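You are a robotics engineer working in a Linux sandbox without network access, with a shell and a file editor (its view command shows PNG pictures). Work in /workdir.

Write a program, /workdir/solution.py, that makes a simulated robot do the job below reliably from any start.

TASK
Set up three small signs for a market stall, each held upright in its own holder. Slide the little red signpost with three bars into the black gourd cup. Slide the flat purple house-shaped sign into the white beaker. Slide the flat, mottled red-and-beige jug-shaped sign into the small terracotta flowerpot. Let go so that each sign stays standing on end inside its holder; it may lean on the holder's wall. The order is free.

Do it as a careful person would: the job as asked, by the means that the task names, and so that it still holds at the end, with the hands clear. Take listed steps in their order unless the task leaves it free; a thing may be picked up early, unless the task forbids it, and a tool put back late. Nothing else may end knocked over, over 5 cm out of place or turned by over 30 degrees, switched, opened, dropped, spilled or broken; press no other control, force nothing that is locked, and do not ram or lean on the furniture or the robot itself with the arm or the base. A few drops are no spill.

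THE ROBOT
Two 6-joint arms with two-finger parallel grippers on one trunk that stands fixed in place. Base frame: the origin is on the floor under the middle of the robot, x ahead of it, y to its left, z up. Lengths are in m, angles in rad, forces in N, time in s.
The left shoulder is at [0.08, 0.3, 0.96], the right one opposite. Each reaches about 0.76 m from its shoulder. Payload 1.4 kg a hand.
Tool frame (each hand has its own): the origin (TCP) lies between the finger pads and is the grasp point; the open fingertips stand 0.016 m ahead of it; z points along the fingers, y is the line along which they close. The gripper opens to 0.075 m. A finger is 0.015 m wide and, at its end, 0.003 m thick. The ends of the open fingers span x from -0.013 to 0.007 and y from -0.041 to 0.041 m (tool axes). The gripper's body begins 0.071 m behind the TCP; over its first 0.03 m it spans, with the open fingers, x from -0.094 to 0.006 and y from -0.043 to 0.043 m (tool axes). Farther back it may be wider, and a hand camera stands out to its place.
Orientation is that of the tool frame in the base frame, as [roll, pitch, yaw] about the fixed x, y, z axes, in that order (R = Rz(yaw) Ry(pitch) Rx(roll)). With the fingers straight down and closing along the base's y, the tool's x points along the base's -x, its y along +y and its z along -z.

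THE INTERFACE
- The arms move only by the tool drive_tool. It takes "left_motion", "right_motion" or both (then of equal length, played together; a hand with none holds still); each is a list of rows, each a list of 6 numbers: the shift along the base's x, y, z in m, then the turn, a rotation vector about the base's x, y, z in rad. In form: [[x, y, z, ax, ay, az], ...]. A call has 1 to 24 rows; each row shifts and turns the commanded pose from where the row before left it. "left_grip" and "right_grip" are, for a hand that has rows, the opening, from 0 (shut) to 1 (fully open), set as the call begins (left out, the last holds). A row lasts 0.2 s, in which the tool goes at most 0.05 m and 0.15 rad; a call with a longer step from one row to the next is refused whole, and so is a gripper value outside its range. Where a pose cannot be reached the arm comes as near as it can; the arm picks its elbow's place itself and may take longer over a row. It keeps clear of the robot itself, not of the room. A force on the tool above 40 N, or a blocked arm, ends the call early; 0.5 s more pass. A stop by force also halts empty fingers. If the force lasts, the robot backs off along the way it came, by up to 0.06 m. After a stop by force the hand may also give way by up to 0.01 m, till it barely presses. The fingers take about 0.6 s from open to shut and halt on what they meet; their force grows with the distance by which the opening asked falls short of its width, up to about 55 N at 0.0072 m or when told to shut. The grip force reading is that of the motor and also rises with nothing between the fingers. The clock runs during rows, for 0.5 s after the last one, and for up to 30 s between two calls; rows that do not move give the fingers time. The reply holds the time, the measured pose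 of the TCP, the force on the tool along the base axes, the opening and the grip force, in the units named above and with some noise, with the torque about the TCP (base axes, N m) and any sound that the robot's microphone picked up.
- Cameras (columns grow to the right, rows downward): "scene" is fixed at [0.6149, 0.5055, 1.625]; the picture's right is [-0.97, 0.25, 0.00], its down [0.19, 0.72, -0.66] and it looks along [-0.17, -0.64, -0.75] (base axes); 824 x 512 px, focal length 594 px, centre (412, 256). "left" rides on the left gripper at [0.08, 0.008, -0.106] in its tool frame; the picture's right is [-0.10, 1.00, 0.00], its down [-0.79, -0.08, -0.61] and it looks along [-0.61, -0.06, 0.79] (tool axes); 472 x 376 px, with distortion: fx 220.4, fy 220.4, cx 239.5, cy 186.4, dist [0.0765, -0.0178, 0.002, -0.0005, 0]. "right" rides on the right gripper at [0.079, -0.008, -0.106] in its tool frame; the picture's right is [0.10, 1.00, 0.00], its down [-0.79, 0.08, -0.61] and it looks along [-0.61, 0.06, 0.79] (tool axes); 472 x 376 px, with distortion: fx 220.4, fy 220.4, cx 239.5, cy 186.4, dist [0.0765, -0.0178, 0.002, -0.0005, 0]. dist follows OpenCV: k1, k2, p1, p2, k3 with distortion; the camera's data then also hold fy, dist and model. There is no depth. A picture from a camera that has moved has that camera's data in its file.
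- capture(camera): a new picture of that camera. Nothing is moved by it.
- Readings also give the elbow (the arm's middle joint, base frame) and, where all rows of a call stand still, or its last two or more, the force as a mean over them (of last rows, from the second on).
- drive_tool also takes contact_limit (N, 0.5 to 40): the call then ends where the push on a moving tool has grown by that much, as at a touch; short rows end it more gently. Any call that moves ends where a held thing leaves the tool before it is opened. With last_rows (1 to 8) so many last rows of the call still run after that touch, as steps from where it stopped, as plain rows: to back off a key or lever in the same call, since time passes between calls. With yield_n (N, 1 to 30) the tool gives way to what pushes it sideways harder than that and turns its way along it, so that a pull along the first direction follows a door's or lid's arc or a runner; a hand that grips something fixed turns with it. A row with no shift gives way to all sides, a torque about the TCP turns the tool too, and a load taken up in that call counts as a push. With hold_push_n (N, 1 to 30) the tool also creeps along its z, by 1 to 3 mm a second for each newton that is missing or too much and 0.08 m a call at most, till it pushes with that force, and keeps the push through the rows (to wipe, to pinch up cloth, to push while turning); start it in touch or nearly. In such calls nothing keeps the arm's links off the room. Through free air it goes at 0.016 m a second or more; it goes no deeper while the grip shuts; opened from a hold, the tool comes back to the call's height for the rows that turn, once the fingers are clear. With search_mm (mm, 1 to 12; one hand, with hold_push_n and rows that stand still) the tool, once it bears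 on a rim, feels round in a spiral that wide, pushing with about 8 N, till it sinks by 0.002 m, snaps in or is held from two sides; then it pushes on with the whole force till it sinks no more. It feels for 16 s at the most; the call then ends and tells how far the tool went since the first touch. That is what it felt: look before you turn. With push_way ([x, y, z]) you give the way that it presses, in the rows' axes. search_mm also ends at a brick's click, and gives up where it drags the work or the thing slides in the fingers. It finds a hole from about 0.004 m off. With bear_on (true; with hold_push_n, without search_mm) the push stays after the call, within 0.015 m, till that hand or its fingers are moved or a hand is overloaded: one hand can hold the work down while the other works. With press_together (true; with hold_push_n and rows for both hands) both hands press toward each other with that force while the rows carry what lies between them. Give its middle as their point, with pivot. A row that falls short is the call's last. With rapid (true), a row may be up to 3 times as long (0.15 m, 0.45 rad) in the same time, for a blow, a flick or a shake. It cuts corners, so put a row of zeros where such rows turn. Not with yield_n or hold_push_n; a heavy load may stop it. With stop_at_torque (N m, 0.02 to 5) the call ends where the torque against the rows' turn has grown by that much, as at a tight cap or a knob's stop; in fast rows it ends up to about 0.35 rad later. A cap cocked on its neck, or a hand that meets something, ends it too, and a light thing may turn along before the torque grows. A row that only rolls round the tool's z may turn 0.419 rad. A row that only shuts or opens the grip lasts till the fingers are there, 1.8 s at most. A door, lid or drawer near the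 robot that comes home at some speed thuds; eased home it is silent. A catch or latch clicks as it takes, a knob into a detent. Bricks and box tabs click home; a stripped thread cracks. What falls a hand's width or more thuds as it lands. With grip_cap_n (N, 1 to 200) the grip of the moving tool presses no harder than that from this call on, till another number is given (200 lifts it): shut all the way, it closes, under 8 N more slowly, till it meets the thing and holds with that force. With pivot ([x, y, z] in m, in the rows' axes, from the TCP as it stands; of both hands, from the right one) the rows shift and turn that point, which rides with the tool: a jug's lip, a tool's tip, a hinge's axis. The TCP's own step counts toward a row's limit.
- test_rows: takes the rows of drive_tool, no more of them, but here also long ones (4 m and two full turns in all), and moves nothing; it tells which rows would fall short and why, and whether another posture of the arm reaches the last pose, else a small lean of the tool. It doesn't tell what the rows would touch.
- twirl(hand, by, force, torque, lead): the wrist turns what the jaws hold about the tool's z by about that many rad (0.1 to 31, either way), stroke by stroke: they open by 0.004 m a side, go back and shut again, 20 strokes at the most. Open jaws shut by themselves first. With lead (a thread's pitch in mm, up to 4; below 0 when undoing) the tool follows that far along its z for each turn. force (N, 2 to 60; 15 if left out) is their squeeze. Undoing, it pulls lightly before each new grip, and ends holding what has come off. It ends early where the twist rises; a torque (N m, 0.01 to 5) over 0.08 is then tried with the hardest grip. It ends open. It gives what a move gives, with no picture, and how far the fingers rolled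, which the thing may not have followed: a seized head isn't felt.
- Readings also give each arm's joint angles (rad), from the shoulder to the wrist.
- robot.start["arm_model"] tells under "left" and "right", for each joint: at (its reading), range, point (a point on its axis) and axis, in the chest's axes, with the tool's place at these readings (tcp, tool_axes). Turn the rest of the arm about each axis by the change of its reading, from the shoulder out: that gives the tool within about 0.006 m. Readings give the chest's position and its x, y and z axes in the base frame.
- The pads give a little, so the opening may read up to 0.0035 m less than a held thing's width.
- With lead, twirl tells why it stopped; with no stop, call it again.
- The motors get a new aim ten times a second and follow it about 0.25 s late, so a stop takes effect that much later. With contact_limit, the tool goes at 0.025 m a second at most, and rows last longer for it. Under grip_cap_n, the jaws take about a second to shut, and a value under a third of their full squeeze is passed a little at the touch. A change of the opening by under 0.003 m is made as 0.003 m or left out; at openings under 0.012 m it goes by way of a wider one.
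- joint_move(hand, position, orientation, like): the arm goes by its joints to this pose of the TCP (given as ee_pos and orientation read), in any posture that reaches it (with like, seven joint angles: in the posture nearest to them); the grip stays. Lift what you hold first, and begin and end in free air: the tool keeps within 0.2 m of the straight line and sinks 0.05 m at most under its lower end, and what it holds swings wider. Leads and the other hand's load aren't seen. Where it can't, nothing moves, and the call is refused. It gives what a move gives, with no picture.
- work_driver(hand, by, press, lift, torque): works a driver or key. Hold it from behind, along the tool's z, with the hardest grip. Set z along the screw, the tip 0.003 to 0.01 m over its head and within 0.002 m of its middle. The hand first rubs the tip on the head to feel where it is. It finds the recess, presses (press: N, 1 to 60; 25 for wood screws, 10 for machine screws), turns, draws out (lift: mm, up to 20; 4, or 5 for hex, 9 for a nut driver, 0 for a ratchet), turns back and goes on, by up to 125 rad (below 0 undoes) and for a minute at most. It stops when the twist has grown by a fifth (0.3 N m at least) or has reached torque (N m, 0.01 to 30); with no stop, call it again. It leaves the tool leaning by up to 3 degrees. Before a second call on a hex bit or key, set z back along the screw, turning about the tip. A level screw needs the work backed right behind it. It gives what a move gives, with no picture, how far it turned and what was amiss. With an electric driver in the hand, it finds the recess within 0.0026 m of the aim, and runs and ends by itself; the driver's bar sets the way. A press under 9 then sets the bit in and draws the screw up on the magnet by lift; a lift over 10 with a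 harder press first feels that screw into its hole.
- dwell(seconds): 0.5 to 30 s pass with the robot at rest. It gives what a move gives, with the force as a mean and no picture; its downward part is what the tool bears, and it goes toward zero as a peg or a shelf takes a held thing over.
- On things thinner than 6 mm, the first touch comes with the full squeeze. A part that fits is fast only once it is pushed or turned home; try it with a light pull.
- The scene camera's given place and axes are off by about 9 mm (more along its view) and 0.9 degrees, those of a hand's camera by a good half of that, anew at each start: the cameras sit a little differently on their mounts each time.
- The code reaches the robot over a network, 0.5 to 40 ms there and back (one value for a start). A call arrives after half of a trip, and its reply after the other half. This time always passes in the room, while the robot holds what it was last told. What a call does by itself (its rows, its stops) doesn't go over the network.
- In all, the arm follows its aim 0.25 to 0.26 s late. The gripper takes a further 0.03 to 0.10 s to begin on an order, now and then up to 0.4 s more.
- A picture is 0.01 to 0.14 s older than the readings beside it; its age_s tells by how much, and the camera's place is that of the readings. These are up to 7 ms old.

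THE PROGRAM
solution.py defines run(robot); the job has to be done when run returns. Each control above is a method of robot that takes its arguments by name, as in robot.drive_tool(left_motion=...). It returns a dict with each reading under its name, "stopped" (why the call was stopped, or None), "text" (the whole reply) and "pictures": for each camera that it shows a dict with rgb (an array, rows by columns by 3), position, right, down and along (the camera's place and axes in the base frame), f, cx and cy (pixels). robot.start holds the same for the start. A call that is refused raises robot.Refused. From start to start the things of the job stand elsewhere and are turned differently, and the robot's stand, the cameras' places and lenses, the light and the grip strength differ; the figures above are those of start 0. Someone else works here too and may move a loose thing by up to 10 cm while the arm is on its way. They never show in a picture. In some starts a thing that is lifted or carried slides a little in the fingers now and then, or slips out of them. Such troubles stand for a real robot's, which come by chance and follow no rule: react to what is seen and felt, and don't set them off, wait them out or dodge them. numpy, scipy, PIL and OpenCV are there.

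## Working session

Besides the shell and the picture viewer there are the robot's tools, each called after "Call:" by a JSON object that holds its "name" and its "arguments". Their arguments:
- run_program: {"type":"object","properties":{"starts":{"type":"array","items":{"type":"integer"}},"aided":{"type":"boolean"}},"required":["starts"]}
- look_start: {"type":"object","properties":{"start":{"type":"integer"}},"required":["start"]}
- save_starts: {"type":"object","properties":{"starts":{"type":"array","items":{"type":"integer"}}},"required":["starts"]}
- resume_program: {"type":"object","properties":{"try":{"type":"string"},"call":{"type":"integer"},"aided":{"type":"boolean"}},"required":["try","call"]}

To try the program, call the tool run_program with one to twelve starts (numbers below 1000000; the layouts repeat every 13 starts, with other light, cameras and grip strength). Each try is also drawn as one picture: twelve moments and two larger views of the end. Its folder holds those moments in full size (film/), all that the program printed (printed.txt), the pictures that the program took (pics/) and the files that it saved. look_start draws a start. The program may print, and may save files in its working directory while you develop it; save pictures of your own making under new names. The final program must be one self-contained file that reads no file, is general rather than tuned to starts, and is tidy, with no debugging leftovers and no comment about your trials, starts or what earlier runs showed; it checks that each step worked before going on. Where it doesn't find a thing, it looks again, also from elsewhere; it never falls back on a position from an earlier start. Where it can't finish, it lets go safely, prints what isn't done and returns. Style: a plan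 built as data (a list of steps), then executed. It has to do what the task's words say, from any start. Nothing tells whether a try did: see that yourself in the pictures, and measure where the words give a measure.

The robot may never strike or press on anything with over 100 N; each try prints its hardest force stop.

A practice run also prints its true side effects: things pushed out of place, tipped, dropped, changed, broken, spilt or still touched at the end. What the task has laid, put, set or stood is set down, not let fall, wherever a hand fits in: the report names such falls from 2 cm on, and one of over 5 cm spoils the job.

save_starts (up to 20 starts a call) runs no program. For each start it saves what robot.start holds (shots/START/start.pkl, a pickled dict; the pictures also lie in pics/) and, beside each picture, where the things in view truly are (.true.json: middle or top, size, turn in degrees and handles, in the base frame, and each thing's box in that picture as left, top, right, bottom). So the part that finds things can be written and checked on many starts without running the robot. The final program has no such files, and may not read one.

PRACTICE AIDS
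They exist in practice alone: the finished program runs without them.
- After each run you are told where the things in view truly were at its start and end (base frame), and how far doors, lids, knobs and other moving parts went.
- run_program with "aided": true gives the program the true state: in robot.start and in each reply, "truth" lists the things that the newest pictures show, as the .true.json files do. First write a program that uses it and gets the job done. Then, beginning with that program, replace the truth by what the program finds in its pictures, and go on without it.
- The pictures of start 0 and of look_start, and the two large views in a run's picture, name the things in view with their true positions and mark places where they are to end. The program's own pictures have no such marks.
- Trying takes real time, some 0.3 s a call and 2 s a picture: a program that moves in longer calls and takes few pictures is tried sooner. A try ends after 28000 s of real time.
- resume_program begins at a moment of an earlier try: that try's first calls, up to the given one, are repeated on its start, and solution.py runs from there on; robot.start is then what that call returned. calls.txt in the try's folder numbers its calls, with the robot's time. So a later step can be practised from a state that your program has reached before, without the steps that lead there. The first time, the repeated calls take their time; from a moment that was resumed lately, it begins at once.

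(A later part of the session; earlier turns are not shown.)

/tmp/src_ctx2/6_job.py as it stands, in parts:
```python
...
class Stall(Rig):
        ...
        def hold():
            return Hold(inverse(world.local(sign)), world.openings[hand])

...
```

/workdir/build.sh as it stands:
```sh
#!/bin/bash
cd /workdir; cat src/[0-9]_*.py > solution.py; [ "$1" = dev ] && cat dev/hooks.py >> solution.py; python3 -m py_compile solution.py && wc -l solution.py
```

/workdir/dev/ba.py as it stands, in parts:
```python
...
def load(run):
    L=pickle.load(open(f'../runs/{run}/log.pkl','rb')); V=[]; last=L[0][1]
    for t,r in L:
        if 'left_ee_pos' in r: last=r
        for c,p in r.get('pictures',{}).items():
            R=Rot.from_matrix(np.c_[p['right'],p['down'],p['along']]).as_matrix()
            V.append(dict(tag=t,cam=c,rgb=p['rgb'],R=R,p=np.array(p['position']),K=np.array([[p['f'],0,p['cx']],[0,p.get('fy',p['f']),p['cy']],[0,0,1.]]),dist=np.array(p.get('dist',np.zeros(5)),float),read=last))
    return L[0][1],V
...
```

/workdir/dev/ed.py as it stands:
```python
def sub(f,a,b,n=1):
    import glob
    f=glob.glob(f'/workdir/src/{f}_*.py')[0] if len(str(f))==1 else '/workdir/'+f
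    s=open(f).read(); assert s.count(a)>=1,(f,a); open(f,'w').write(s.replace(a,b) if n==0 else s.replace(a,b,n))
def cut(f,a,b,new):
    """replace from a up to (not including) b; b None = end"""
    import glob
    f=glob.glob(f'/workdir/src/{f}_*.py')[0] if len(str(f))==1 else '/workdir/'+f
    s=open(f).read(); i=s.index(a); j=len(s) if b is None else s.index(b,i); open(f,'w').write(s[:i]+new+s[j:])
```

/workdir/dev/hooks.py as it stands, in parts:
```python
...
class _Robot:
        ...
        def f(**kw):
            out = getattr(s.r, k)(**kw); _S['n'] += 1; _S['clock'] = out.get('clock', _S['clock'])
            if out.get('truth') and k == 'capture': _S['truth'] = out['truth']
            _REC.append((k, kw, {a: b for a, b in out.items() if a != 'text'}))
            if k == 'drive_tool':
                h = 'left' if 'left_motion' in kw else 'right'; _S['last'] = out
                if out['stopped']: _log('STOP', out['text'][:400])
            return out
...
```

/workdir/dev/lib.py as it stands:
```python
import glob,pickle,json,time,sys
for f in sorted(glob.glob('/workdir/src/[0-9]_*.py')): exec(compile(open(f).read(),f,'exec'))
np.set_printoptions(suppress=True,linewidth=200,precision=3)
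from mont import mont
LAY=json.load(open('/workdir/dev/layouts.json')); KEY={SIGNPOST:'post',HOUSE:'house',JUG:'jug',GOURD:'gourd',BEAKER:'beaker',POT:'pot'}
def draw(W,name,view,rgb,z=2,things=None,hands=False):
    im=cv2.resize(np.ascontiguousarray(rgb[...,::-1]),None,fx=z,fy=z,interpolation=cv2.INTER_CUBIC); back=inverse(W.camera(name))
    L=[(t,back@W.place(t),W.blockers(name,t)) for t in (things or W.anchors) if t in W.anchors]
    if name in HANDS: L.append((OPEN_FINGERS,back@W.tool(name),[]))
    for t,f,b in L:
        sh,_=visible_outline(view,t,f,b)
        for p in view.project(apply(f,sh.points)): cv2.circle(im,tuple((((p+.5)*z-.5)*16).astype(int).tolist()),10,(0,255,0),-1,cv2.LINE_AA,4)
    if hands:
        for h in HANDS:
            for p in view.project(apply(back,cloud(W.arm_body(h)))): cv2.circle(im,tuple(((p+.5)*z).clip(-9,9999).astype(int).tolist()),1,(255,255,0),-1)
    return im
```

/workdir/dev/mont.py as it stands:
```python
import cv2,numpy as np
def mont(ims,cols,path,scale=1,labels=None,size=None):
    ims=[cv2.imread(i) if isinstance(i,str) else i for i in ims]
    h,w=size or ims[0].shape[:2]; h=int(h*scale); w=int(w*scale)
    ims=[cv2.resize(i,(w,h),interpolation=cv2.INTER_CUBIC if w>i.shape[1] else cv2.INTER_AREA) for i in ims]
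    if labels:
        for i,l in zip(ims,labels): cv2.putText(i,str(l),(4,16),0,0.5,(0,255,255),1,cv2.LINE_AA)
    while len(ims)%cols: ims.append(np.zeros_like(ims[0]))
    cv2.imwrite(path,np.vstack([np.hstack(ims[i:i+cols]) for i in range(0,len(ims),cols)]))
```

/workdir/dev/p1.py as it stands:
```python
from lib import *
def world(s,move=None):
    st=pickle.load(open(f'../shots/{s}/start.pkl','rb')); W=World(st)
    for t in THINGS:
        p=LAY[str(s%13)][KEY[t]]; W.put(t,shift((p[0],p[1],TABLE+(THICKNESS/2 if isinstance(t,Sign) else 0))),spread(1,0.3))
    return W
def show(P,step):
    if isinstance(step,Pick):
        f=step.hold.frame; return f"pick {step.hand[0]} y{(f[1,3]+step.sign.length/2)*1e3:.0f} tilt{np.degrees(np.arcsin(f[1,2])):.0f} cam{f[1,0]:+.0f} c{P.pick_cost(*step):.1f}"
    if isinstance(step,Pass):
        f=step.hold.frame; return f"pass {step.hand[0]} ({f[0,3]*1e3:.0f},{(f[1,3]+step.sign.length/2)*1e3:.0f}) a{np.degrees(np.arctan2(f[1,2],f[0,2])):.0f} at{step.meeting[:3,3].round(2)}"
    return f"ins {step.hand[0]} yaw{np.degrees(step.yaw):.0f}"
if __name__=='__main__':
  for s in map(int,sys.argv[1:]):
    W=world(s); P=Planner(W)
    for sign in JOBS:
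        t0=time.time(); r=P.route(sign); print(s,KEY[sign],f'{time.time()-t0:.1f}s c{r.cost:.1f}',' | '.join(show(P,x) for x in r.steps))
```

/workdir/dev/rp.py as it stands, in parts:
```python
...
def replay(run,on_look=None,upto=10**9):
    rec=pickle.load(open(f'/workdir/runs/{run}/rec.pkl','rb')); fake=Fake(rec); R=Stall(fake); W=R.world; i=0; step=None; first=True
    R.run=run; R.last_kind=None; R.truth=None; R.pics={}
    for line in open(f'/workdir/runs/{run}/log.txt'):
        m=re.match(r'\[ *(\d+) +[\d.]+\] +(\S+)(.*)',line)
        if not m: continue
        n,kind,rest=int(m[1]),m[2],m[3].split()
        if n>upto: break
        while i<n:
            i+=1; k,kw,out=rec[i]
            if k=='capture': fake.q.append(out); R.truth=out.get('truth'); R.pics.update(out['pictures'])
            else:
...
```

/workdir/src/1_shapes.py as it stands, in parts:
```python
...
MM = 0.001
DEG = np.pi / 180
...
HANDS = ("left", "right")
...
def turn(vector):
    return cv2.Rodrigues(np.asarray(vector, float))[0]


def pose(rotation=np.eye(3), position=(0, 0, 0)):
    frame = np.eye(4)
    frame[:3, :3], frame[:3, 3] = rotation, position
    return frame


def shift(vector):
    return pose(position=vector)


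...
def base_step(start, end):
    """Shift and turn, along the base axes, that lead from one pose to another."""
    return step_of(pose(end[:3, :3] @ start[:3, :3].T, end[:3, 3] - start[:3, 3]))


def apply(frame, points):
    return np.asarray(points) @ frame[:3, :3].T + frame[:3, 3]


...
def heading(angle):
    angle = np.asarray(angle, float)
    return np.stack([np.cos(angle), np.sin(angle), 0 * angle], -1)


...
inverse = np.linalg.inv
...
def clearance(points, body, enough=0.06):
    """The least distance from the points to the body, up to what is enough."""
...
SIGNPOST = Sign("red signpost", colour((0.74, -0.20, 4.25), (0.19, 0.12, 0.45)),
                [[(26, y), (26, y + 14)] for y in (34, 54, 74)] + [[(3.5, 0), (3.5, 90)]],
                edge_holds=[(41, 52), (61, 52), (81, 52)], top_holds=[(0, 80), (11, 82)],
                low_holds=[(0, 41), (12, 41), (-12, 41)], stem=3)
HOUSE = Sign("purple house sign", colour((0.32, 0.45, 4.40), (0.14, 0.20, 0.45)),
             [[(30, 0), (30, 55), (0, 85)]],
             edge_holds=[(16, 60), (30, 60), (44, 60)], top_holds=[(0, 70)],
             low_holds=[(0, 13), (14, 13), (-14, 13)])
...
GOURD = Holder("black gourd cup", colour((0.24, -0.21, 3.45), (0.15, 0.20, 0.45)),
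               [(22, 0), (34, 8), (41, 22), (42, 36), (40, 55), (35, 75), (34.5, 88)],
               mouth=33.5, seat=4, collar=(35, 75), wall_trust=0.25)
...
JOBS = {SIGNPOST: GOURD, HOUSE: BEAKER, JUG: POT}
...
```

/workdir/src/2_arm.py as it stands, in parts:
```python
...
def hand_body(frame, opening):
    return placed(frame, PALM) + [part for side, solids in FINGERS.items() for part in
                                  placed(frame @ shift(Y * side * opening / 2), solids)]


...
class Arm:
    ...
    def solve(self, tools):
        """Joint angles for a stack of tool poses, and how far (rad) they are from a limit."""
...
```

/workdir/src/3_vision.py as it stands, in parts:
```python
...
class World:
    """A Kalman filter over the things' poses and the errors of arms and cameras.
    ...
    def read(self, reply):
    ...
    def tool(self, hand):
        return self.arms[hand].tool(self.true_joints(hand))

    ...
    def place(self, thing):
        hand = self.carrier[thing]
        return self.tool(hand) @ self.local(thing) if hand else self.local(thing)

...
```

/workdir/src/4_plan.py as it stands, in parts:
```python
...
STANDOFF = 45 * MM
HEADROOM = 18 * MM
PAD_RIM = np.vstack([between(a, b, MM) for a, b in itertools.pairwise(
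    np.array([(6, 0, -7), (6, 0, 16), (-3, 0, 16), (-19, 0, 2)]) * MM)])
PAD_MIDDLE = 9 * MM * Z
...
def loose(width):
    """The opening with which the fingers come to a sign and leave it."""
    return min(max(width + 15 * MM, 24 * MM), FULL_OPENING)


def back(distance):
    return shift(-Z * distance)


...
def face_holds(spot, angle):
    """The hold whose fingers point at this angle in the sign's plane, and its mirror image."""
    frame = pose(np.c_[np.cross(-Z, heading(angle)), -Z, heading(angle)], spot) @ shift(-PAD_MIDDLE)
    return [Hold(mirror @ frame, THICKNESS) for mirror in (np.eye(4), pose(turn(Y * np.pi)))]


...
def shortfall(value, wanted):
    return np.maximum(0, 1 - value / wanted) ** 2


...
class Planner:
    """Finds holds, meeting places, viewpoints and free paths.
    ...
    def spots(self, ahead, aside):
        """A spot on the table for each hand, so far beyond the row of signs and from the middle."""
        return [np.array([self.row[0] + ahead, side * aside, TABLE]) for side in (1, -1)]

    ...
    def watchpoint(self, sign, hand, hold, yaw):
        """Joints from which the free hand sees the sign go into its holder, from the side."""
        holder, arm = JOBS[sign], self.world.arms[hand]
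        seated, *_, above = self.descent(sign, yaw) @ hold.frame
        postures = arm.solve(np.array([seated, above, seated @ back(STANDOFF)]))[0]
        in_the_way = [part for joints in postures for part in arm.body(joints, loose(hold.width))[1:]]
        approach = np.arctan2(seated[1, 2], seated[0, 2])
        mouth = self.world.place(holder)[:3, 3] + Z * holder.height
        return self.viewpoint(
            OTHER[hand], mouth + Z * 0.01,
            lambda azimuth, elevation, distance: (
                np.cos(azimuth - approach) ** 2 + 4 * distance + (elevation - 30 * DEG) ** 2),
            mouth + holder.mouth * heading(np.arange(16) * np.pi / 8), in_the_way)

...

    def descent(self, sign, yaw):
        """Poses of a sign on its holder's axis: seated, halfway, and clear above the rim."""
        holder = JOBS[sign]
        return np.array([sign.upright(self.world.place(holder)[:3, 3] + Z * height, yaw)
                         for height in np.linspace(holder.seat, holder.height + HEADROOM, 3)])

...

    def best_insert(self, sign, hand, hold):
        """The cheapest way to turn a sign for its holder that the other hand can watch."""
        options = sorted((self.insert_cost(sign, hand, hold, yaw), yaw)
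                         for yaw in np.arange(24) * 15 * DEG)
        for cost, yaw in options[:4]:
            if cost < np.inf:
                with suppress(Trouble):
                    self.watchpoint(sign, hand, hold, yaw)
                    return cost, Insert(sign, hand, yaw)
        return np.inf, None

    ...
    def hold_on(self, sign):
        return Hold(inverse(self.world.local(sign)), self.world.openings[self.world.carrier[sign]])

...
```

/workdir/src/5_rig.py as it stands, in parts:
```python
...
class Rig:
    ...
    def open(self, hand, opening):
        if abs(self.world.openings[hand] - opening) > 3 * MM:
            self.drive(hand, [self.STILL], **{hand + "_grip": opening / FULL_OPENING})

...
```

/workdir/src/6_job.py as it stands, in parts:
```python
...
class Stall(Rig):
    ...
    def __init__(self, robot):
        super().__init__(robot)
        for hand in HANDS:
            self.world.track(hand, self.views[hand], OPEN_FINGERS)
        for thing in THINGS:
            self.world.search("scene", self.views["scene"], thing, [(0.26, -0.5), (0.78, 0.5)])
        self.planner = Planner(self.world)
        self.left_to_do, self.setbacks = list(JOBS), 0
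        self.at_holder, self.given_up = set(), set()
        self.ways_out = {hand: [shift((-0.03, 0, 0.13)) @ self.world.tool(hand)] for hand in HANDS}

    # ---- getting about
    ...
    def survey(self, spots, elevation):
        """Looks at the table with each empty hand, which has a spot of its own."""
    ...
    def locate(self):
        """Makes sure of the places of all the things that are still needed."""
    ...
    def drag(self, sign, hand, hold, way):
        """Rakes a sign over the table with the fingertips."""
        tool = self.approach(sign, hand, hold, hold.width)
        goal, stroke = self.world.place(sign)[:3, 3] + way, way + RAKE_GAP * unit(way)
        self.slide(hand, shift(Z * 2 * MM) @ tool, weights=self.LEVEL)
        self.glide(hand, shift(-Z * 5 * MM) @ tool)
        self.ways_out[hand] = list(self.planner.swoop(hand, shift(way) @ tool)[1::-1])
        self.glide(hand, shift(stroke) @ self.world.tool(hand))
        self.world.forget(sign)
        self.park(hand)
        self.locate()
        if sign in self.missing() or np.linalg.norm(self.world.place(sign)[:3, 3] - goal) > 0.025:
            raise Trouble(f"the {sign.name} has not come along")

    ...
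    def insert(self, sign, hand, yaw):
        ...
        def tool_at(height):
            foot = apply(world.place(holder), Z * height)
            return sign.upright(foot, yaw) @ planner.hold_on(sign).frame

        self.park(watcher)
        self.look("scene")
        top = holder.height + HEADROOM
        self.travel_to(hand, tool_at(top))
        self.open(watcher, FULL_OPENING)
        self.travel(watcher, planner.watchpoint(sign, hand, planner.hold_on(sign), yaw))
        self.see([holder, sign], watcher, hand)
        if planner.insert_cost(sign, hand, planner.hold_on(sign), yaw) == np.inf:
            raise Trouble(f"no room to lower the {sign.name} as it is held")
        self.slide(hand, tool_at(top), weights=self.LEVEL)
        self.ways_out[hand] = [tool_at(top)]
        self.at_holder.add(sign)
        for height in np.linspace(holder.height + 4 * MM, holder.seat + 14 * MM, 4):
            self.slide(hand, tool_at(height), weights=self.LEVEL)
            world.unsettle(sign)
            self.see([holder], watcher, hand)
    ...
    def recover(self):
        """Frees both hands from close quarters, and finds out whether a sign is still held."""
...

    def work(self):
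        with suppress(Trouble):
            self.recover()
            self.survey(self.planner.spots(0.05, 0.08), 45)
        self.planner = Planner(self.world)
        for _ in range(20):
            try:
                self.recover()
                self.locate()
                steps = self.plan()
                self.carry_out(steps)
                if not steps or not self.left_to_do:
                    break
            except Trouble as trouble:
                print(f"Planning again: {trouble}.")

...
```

```bash
cd /workdir/dev; cat > q2.py <<'E'
from rp import *
for run,n in (('015_start91',47),('015_start65',48),('015_start86',163),('014_start47',153)):
    L=open(f'/workdir/runs/{run}/log.txt').read()
    m=[x for x in re.finditer(r'\[ *(\d+).*===== pass post left \[(.*?)\] a(-?\d+)',L) if int(x[1])<n][-1]
    yaw=[float(x[2])*DEG for x in re.finditer(r'\[ *(\d+).*===== insert post left yaw(\d+)',L) if int(x[1])<n][-1]
    R=replay(run,upto=n); W=R.world; P=Planner(W); h=P.hold_on(SIGNPOST); f=h.frame
    print(run,'planned',m[2],m[3],'actual',((f[:3,3]-SIGNPOST.foot)*1e3).round(1),np.degrees(np.arctan2(f[1,2],f[0,2])).round(1),'outofplane',np.degrees([f[2,2],f[2,0]]).round(1),'gourd',W.place(GOURD)[:3,3])
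    print('  slack',W.arms['left'].solve(P.descent(SIGNPOST,yaw)@f)[1])
    for spot in SIGNPOST.top_holds:
        for pitch in (26,32):
            g=min(face_holds(spot,-pitch*DEG),key=lambda g:np.abs(base_step(g.frame,f))[3:].max())
            print('   ',spot.round(3),pitch,W.arms['left'].solve(P.descent(SIGNPOST,yaw)@g.frame)[1],(base_step(g.frame,f)[3:]/DEG).round(1))
E
time python3 q2.py
```

```text
015_start91 planned  2.9 85.9  0.  -26 actual [ 5.6 84.  -0. ] -27.5 outofplane [ 0.4 -0. ] gourd [ 0.634 -0.032  0.86 ]
  slack [ 0.244  0.145 -0.098]
    [0.    0.035 0.   ] 26 [0.328 0.25  0.12 ] [-0.2 -0.3 -1.5]
    [0.    0.035 0.   ] 32 [ 0.225  0.109 -0.15 ] [-0.2 -0.3  4.5]
    [0.011 0.037 0.   ] 26 [0.279 0.191 0.027] [-0.2 -0.3 -1.5]
    [0.011 0.037 0.   ] 32 [ 0.161  0.007 -0.15 ] [-0.2 -0.3  4.5]
015_start65 planned  2.9 85.9  0.  -26 actual [ 5.  86.7  0.3] -26.7 outofplane [0.3 0.1] gourd [ 0.634 -0.032  0.86 ]
  slack [ 0.261  0.166 -0.029]
    [0.    0.035 0.   ] 26 [0.332 0.253 0.125] [-0.2 -0.3 -0.7]
    [0.    0.035 0.   ] 32 [ 0.229  0.114 -0.15 ] [-0.2 -0.2  5.3]
    [0.011 0.037 0.   ] 26 [0.283 0.195 0.035] [-0.2 -0.3 -0.7]
    [0.011 0.037 0.   ] 32 [ 0.166  0.015 -0.15 ] [-0.2 -0.2  5.3]
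015_start86 planned -2.9 85.9 -0.  -154 actual [-3.5 85.4 -0.4] -153.6 outofplane [0.1 0.5] gourd [0.651 0.015 0.86 ]
  slack [0.302 0.217 0.07 ]
    [0.    0.035 0.   ] 26 [0.356 0.28  0.162] [-0.5 -0.1  0.4]
    [0.    0.035 0.   ] 32 [ 0.258  0.153 -0.117] [-0.5 -0.1 -5.6]
    [0.011 0.037 0.   ] 26 [0.309 0.227 0.086] [-0.5 -0.1  0.4]
    [0.011 0.037 0.   ] 32 [ 0.2    0.072 -0.15 ] [-0.5 -0.1 -5.6]
014_start47 planned -2.9 85.9 -0.  -154 actual [ 0.2 83.4 -1.3] -160.8 outofplane [1.  1.2] gourd [0.651 0.018 0.86 ]
  slack [0.415 0.356 0.268]
    [0.    0.035 0.   ] 26 [0.359 0.284 0.166] [-1.5  0.5 -6.8]
    [0.    0.035 0.   ] 32 [ 0.262  0.158 -0.089] [ -1.5   0.4 -12.8]
    [0.011 0.037 0.   ] 26 [0.313 0.231 0.091] [-1.5  0.5 -6.8]
    [0.011 0.037 0.   ] 32 [ 0.205  0.079 -0.15 ] [ -1.5   0.4 -12.8]
real	1m30.195s
user	2m14.141s
sys	0m0.367s
```

```bash
cd /workdir; sed -n '/\[210/,/\[239/p' runs/015_start75/log.txt | cut -c1-200; cd dev; python3 - <<'E'
from mont import *
import glob
fs=sorted(f for f in glob.glob('../runs/015_start75/o*.jpg') if 215<=int(f.split('/o')[1][:3])<=239)
fs=fs[-8:]
mont(fs,4,'../v/m.png',0.5,[f.split('/')[-1] for f in fs])
E
```

```text
[210 332.2] look l:post 1.8/5.5 e0.92 p0.92 v7 | l:gourd 3.7/1.6 e0.93 p0.79 | l:beaker 7.3/2.9 e0.98 p0.85 | r:post 2.3/1.6 e0.63 p0.70 v-2 | r:pot 2.1/0.6 e0.88 p0.94 | r:post 2.2/1.4 e0.63 p0.68 v-
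[210 332.2] ===== insert post right yaw15
[210 332.2] path left 1 to [ 31.  33. 108.]
[212 338.8] look s:beaker 10.2/1.0 e0.98 p0.42 | s:post 7.3/2.1 e0.97 p0.87 v14 | s:gourd 5.0/3.2 e0.98 p0.83 | s:pot 0.9/1.1 e0.99 p0.92
[212 338.8] path right 3 to [ 63.8 -15.1 104.9]
[215 348.1] path left 1 to [ 55.4  -5.6 102. ]
[218 352.9] look l:post 6.8/1.1 e0.97 p0.83 v18 | l:gourd 5.0/0.7 e0.95 p0.83 | l:beaker 7.6/1.5 e0.99 p0.86 | r:post 1.3/1.0 e0.66 p0.88 v5 | r:gourd 2.3/0.3 e1.00 p1.00 | r:post 0.8/1.0 e0.66 p0.88 
[219 355.8] glide r [ 0.8 -0.5 -2.4] [ 0.2  0.1 -0.1] F [-7.3, -1.4, -3.9]
[220 357.0] glide r [ 0.3 -0.6  2.4] [ 0.  -0.5 -0. ] F [7.9, 2.0, 2.1]
[222 357.0] look l:post 2.2/0.8 e0.97 p0.81 v17 | l:gourd 2.4/1.2 e0.94 p0.84 | l:beaker 6.0/1.6 e1.00 p0.86 | r:post 0.8/0.7 e0.57 p0.83 v4! | r:gourd 2.5/0.5 e0.94 p1.00
[223 358.8] glide r [ 0.3  0.2 -4.5] [-0.2  0.7 -0.2] F [11.6, 3.9, 3.8]
[224 359.9] glide r [ 1.1  0.3 -3.8] [-0.1  0.5 -0. ] F [7.3, 2.3, 2.1]
[226 359.9] look l:post 2.2/0.4 e0.92 p0.82 v8 | l:gourd 2.3/0.9 e0.94 p0.82 | l:beaker 6.3/1.5 e0.99 p0.91 | r:post 1.0/1.6 e0.61 p0.78 v2 | r:gourd 1.0/1.5 e0.77 p1.00
[227 361.8] glide r [ 0.1 -0.  -5.4] [-0.   0.7 -0.1] F [-5.2, -1.2, -1.6]
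[228 363.2] glide r [-0.9  0.1  2.2] [0.  0.3 0.2] F [-5.0, -1.2, 0.1]
[230 363.2] search right gourd False False
[230 363.2] look l:post 4.3/0.6 e0.91 p0.46 v0 | l:gourd 1.6/1.3 e0.89 p0.85 | l:beaker 6.2/1.4 e1.00 p0.94 | r:post 1.3/0.8 e0.63 p0.92 v0 | r:gourd 1.1/1.3 e0.74 p0.67 | r:gourd 1.1/1.3 e0.74 p0.67 
[231 366.9] glide r [-0.9  0.9 -0.2] [-0.1 -0.1  0.1] F [0.8, 0.8, 2.2]
[233 366.9] look l:gourd 2.1/0.8 e0.94 p0.84 | r:gourd 0.4/0.4 e0.80 p0.65
[234 368.5] glide r [-0.6 -1.6  0.8] [ 0.   0.3 -0.1] F [1.4, 0.3, 2.0]
[236 370.9] glide r [-0.2 -0.2  2.4] [-0.1  0.1 -0. ] F [5.7, 1.3, 0.6]
[239 370.9] look l:gourd 2.2/0.5 e0.91 p0.84 | l:beaker 6.9/2.5 e0.90 p0.78 | r:gourd 1.3/0.2 e0.80 p0.66 | r:pot 3.0/0.6 e0.79 p0.76 | s:beaker 9.7/0.9 e0.96 p0.42 | s:gourd 12.3/0.6 e0.93 p0.85 | s:
```

View /workdir/v/m.png

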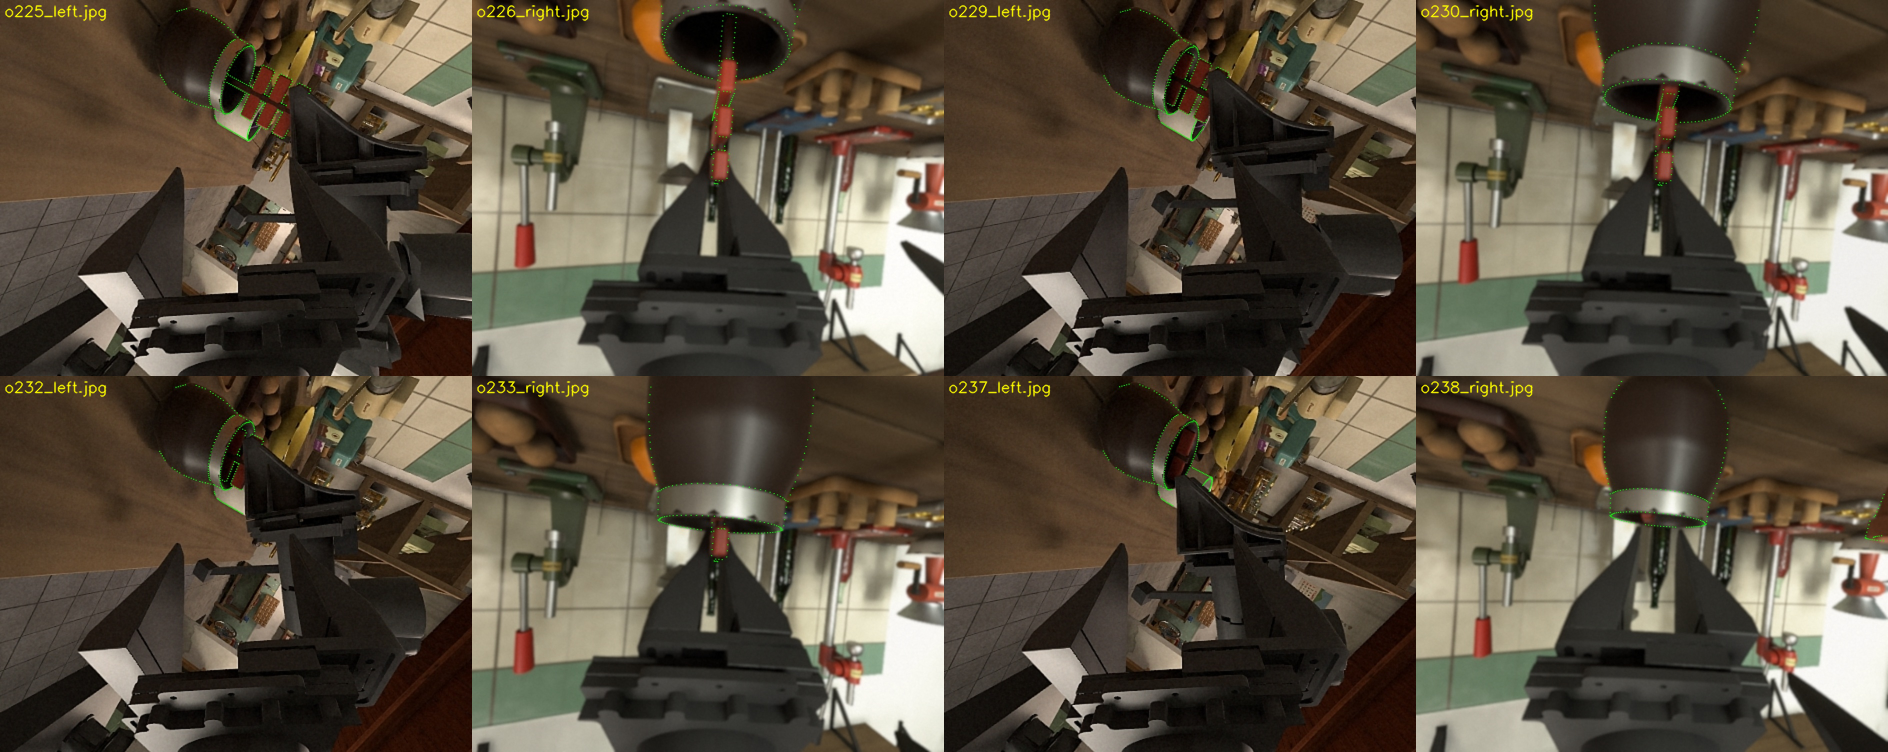

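```bash
cd /workdir; sed -n '/\[154.*=====/,/\[172/p' runs/015_start75/log.txt | cut -c1-220; cd dev; python3 - <<'E'
from mont import *
import glob
fs=sorted(f for f in glob.glob('../runs/015_start75/o*.jpg') if 156<=int(f.split('/o')[1][:3])<=172)
mont(fs[-4:],4,'../v/m.png',0.5,[f.split('/')[-1] for f in fs[-4:]])
E
```

```text
[154 230.7] ===== pick post right [ 0.  74.8 13.3] tilt40 cam-1
[154 230.7] path left 1 to [ 31.  33. 108.]
[158 239.4] look s:beaker 11.3/0.8 e0.97 p0.41 | s:gourd 3.6/0.7 e0.98 p0.89 | s:post 2.9/1.0 e0.89 p0.78 v1 | s:post@ 32.0/179.2 e0.84 p0.80 v-5 | s:pot 2.1/1.0 e0.98 p0.92
[158 239.4] path right 3 to [ 51.  -13.3  92.1]
[161 244.8] look s:beaker 9.7/0.8 e0.98 p0.41 | s:gourd 5.5/0.3 e0.96 p0.86 | s:post 2.9/0.7 e0.95 p0.87 v13 | s:post@ 32.0/179.1 e0.88 p0.89 v-1 | s:pot 2.7/1.0 e0.98 p0.92 | r:post 3.5/0.6 e0.84 p0.87 v2 | r:post@ 35.1
[162 247.3] glide r [1.8 0.4 4.3] [ 0.2 -0.6  0.1] F [-8.4, -1.7, -1.6]
[163 248.2] glide r [-1.  -1.5  0.4] [-0.2  0.4 -0.2] F [-0.6, -0.9, -0.9]
[164 248.2] look r:post 1.5/0.9 e0.82 p0.86 v8 | r:post@ 33.6/179.9 e0.69 p0.87 v-7 | r:gourd 2.2/0.2 e0.46 p0.86! | r:pot 6.6/2.8 e0.84 p0.92
[165 249.7] glide r [ 0.1  0.1 -0.8] [-0.1 -0.3 -0. ] F [-5.1, -1.4, 1.3]
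[166 249.7] search right post False False
[166 249.7] look r:post 2.3/0.8 e0.66 p0.87 v7 | r:gourd 0.5/0.2 e0.82 p0.85 | r:pot 2.7/2.2 e0.61 p0.93 | r:post 1.9/0.8 e0.67 p0.87 v6 | r:post 1.9/0.8 e0.67 p0.87 v6 | r:post 1.9/0.8 e0.67 p0.87 v6 | r:post@ 30.2/179.
[167 263.5] glide r [-0.5 -2.1 -2.1] [-0.3 -0.1 -0.2] F [3.8, -0.9, 5.2]
[168 264.4] glide r [-0.5 -0.8 -2.8] [-0.4  0.5  0.2] F [5.8, 0.1, 2.3]
[169 266.9] pinch right 51.0 29.3 F [1.3, 0.1, 1.4]
[169 266.9] grasp post right tcp in sign [-2.  75.  13.5]
[170 267.9] glide r [2.3 1.4 8.7] [ 0.8 -0.4  0.1] F [-7.7, -1.4, -2.4]
[171 269.4] glide r [-1.  -0.2 -1. ] [ 0.5  0.1 -0.4] F [5.6, 1.0, 0.5]
[172 269.4] look r:post 2.4/1.3 e0.75 p0.91 v5 | r:gourd 3.3/0.5 e0.64 p0.84 | r:pot 13.2/1.1 e0.93 p0.91
```

View /workdir/v/m.png

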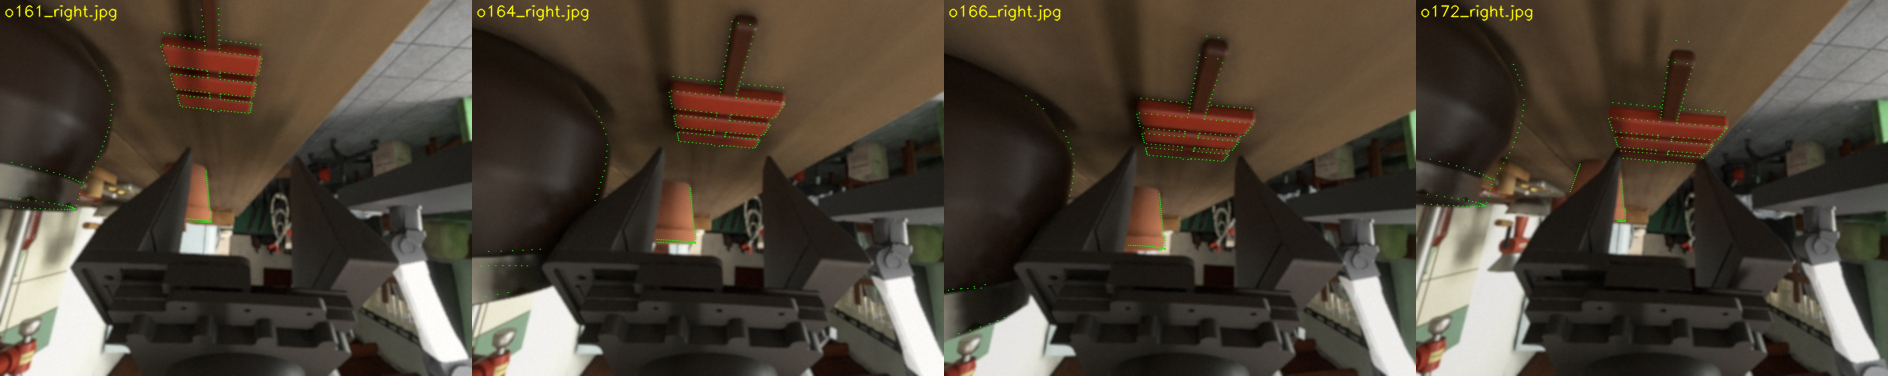

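```bash
cd /workdir/dev; python3 - <<'E'
from ed import *
sub(4,'''HEADROOM = 18 * MM
''','''HEADROOM = 18 * MM
CANTS = np.array([0, 2, -2, 4, -4, 6, -6]) * DEG
''')
cut(4,'    def descent(self, sign, yaw):','    def best_insert(','''    def lowered(self, sign, hand, hold, yaw, height, cants):
        """The tool's pose with a sign's foot at this height on its holder's axis.

        For an arm that is short of reach, the sign is canted about the middle of the
        mouth, the less the deeper it is.
        """
        holder = JOBS[sign]
        upright = sign.upright(apply(self.world.place(holder), Z * height), yaw)
        pivot = shift(sign.foot + Y * max(0, holder.height - height))
        tools = np.array([upright @ pivot @ pose(turn(Z * cant)) @ inverse(pivot) @ hold.frame
                          for cant in cants * (height - holder.seat) / holder.height])
        if len(tools) == 1:
            return tools[0]
        return tools[self.world.arms[hand].solve(tools)[1].clip(None, 0.1).argmax()]

    def descent(self, sign, hand, hold, yaw, cants=CANTS[:1]):
        """Tool poses of an insertion: clear above the rim, halfway, seated, and drawn back."""
        holder = JOBS[sign]
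        tools = [self.lowered(sign, hand, hold, yaw, height, cants)
                 for height in np.linspace(holder.height + HEADROOM, holder.seat, 3)]
        return np.array([*tools, tools[-1] @ back(STANDOFF)])

    def insert_cost(self, sign, hand, hold, yaw, under_way=False):
        """A plan keeps reserves of reach and room, which an insertion under way may draw on."""
        holder, opening = JOBS[sign], loose(hold.width)
        cants, reserve = (CANTS, 0.5) if under_way else (CANTS[:1], 1.0)
        tools = self.descent(sign, hand, hold, yaw, cants)
        joints, slack = self.world.arms[hand].solve(tools)
        if slack.min() < 0.05 * reserve:
            return np.inf
        ring = heading(np.arange(64) * np.pi / 32)
        inside = [ring * (holder.mouth - 2 * MM) - Z * depth for depth in np.arange(0, 0.06, 0.006)]
        wall = np.vstack([ring * holder.radius, *inside]) + Z * holder.height
        rim = clearance(apply(self.world.place(holder), wall), hand_body(tools[2], opening))
        if rim < 3 * MM * reserve:
            return np.inf
        obstacles = self.obstacles(sign, holder)
        gap = min(self.gap(hand, each, opening, obstacles) for each in joints)
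        if gap < 8 * MM * reserve:
            return np.inf
        return 2 * shortfall(slack.min(), 0.35) + 2 * shortfall(rim, 0.012) + 2 * shortfall(gap, 0.03)

''')
sub(4,'''        seated, *_, above = self.descent(sign, yaw) @ hold.frame
        postures = arm.solve(np.array([seated, above, seated @ back(STANDOFF)]))[0]
''','''        above, _, seated, drawn_back = self.descent(sign, hand, hold, yaw, CANTS)
        postures = arm.solve(np.array([above, seated, drawn_back]))[0]
''')
sub(6,'''            foot = apply(world.place(holder), Z * height)
            return sign.upright(foot, yaw) @ planner.hold_on(sign).frame
''','''            return planner.lowered(sign, hand, planner.hold_on(sign), yaw, height, CANTS)
''')
sub(6,'''planner.hold_on(sign), yaw) == np.inf:''','''planner.hold_on(sign), yaw, under_way=True) == np.inf:''')
sub(6,'''        self.ways_out = {hand: [shift((-0.03, 0, 0.13)) @ self.world.tool(hand)] for hand in HANDS}
''','''        lift, lean = shift((-0.03, 0, 0.13)), pose(turn(-Y * 15 * DEG))
        self.ways_out = {hand: [lift @ self.world.tool(hand) @ lean] for hand in HANDS}
''')
cut(6,'    def work(self):','                self.locate()\n                steps','''    def work(self):
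        surveyed = False
        for _ in range(20):
            try:
                self.recover()
                if not surveyed:
                    self.survey(self.planner.spots(0.05, 0.08), 45)
                    self.planner, surveyed = Planner(self.world), True
''')
E
grep -n "descent(" ../src/*.py; cd ..; ./build.sh dev; awk 'length>104 {print FILENAME": "FNR": "length}' src/*.py; cd dev; cat > q3.py <<'E'
from rp import *
for s in (0,1,2):
    st=pickle.load(open(f'../shots/{s}/start.pkl','rb')); W=World(st)
    for h in HANDS:
        t=shift((-0.03, 0, 0.13))@W.tool(h)@pose(turn(-Y*15*DEG)); print(s,h,t[:3,2].round(2),W.arms[h].solve(t)[1])
for run,n in (('015_start91',47),('015_start65',48),('015_start73',248)):
    sign,hand,yaw=(HOUSE,'right',0) if n>200 else (SIGNPOST,'left',330*DEG)
    R=replay(run,upto=n); W=R.world; P=Planner(W); h=P.hold_on(sign)
    print(run,W.arms[hand].solve(P.descent(sign,hand,h,yaw))[1],W.arms[hand].solve(P.descent(sign,hand,h,yaw,CANTS))[1],P.insert_cost(sign,hand,h,yaw),P.insert_cost(sign,hand,h,yaw,True))
    print([ (base_step(a,b)[3:]/DEG).round(1) for a,b in zip(P.descent(sign,hand,h,yaw),P.descent(sign,hand,h,yaw,CANTS))])
E
time python3 q3.py; python3 p1.py 0 8
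```

```text
../src/4_plan.py:227:        above, _, seated, drawn_back = self.descent(sign, hand, hold, yaw, CANTS)
../src/4_plan.py:316:    def descent(self, sign, hand, hold, yaw, cants=CANTS[:1]):
../src/4_plan.py:327:        tools = self.descent(sign, hand, hold, yaw, cants)
1901 solution.py
0 left [ 0.26 -0.01 -0.96] [0.328]
0 right [ 0.26  0.01 -0.96] [0.332]
1 left [ 0.27  0.01 -0.96] [0.3]
1 right [ 0.27 -0.   -0.96] [0.302]
2 left [ 0.26  0.   -0.97] [0.321]
2 right [ 0.27  0.01 -0.96] [0.332]
015_start91 [-0.102  0.145  0.244  0.379] [0.157 0.145 0.244 0.379] inf 1.463685849804464
[array([-2.3, -4. ,  0. ]), array([0., 0., 0.]), array([0., 0., 0.]), array([0., 0., 0.])]
015_start65 [-0.032  0.166  0.261  0.394] [0.177 0.166 0.261 0.394] inf 1.097407429718214
[array([-2.3, -4. ,  0. ]), array([0., 0., 0.]), array([0., 0., 0.]), array([0., 0., 0.])]
015_start73 [0.32  0.408 0.472 0.548] [0.32  0.408 0.472 0.548] inf 1.1641880772853157
[array([0., 0., 0.]), array([0., 0., 0.]), array([0., 0., 0.]), array([0., 0., 0.])]
0 post 1.0s c9.9 pick r y75 tilt40 cam-1 c3.0 | pass l (-16,33) a60 at[0.55 0.11 0.96] | pass r (3,86) a-26 at[ 0.54 -0.06  0.99] | ins r yaw30
0 house 1.6s c7.5 pick r y29 tilt8 cam-1 c1.4 | pass l (4,5) a120 at[ 0.58 -0.1   1.  ] | pass r (7,76) a-140 at[ 0.56 -0.14  1.02] | ins r yaw180
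0 jug 1.2s c8.1 pick l y28 tilt-32 cam+1 c2.3 | pass r (0,3) a90 at[0.56 0.04 1.  ] | pass l (8,69) a-154 at[0.55 0.06 1.01] | ins l yaw150
8 post 1.8s c7.3 pick l y80 tilt-32 cam-1 c0.5 | pass r (-7,33) a120 at[0.54 0.06 0.99] | pass l (-3,86) a-154 at[0.58 0.09 0.96] | ins l yaw150
8 house 1.7s c9.1 pick r y38 tilt40 cam-1 c1.7 | pass l (-19,5) a60 at[ 0.57 -0.09  0.96] | pass r (-8,75) a-32 at[ 0.54 -0.06  0.99] | ins r yaw0
8 jug 1.6s c6.2 pick l y29 tilt-40 cam+1 c0.3 | pass r (0,3) a90 at[0.55 0.09 0.98] | pass l (8,69) a-154 at[0.55 0.06 1.01] | ins l yaw150
real	1m15.514s
user	1m52.119s
sys	0m0.407s
```

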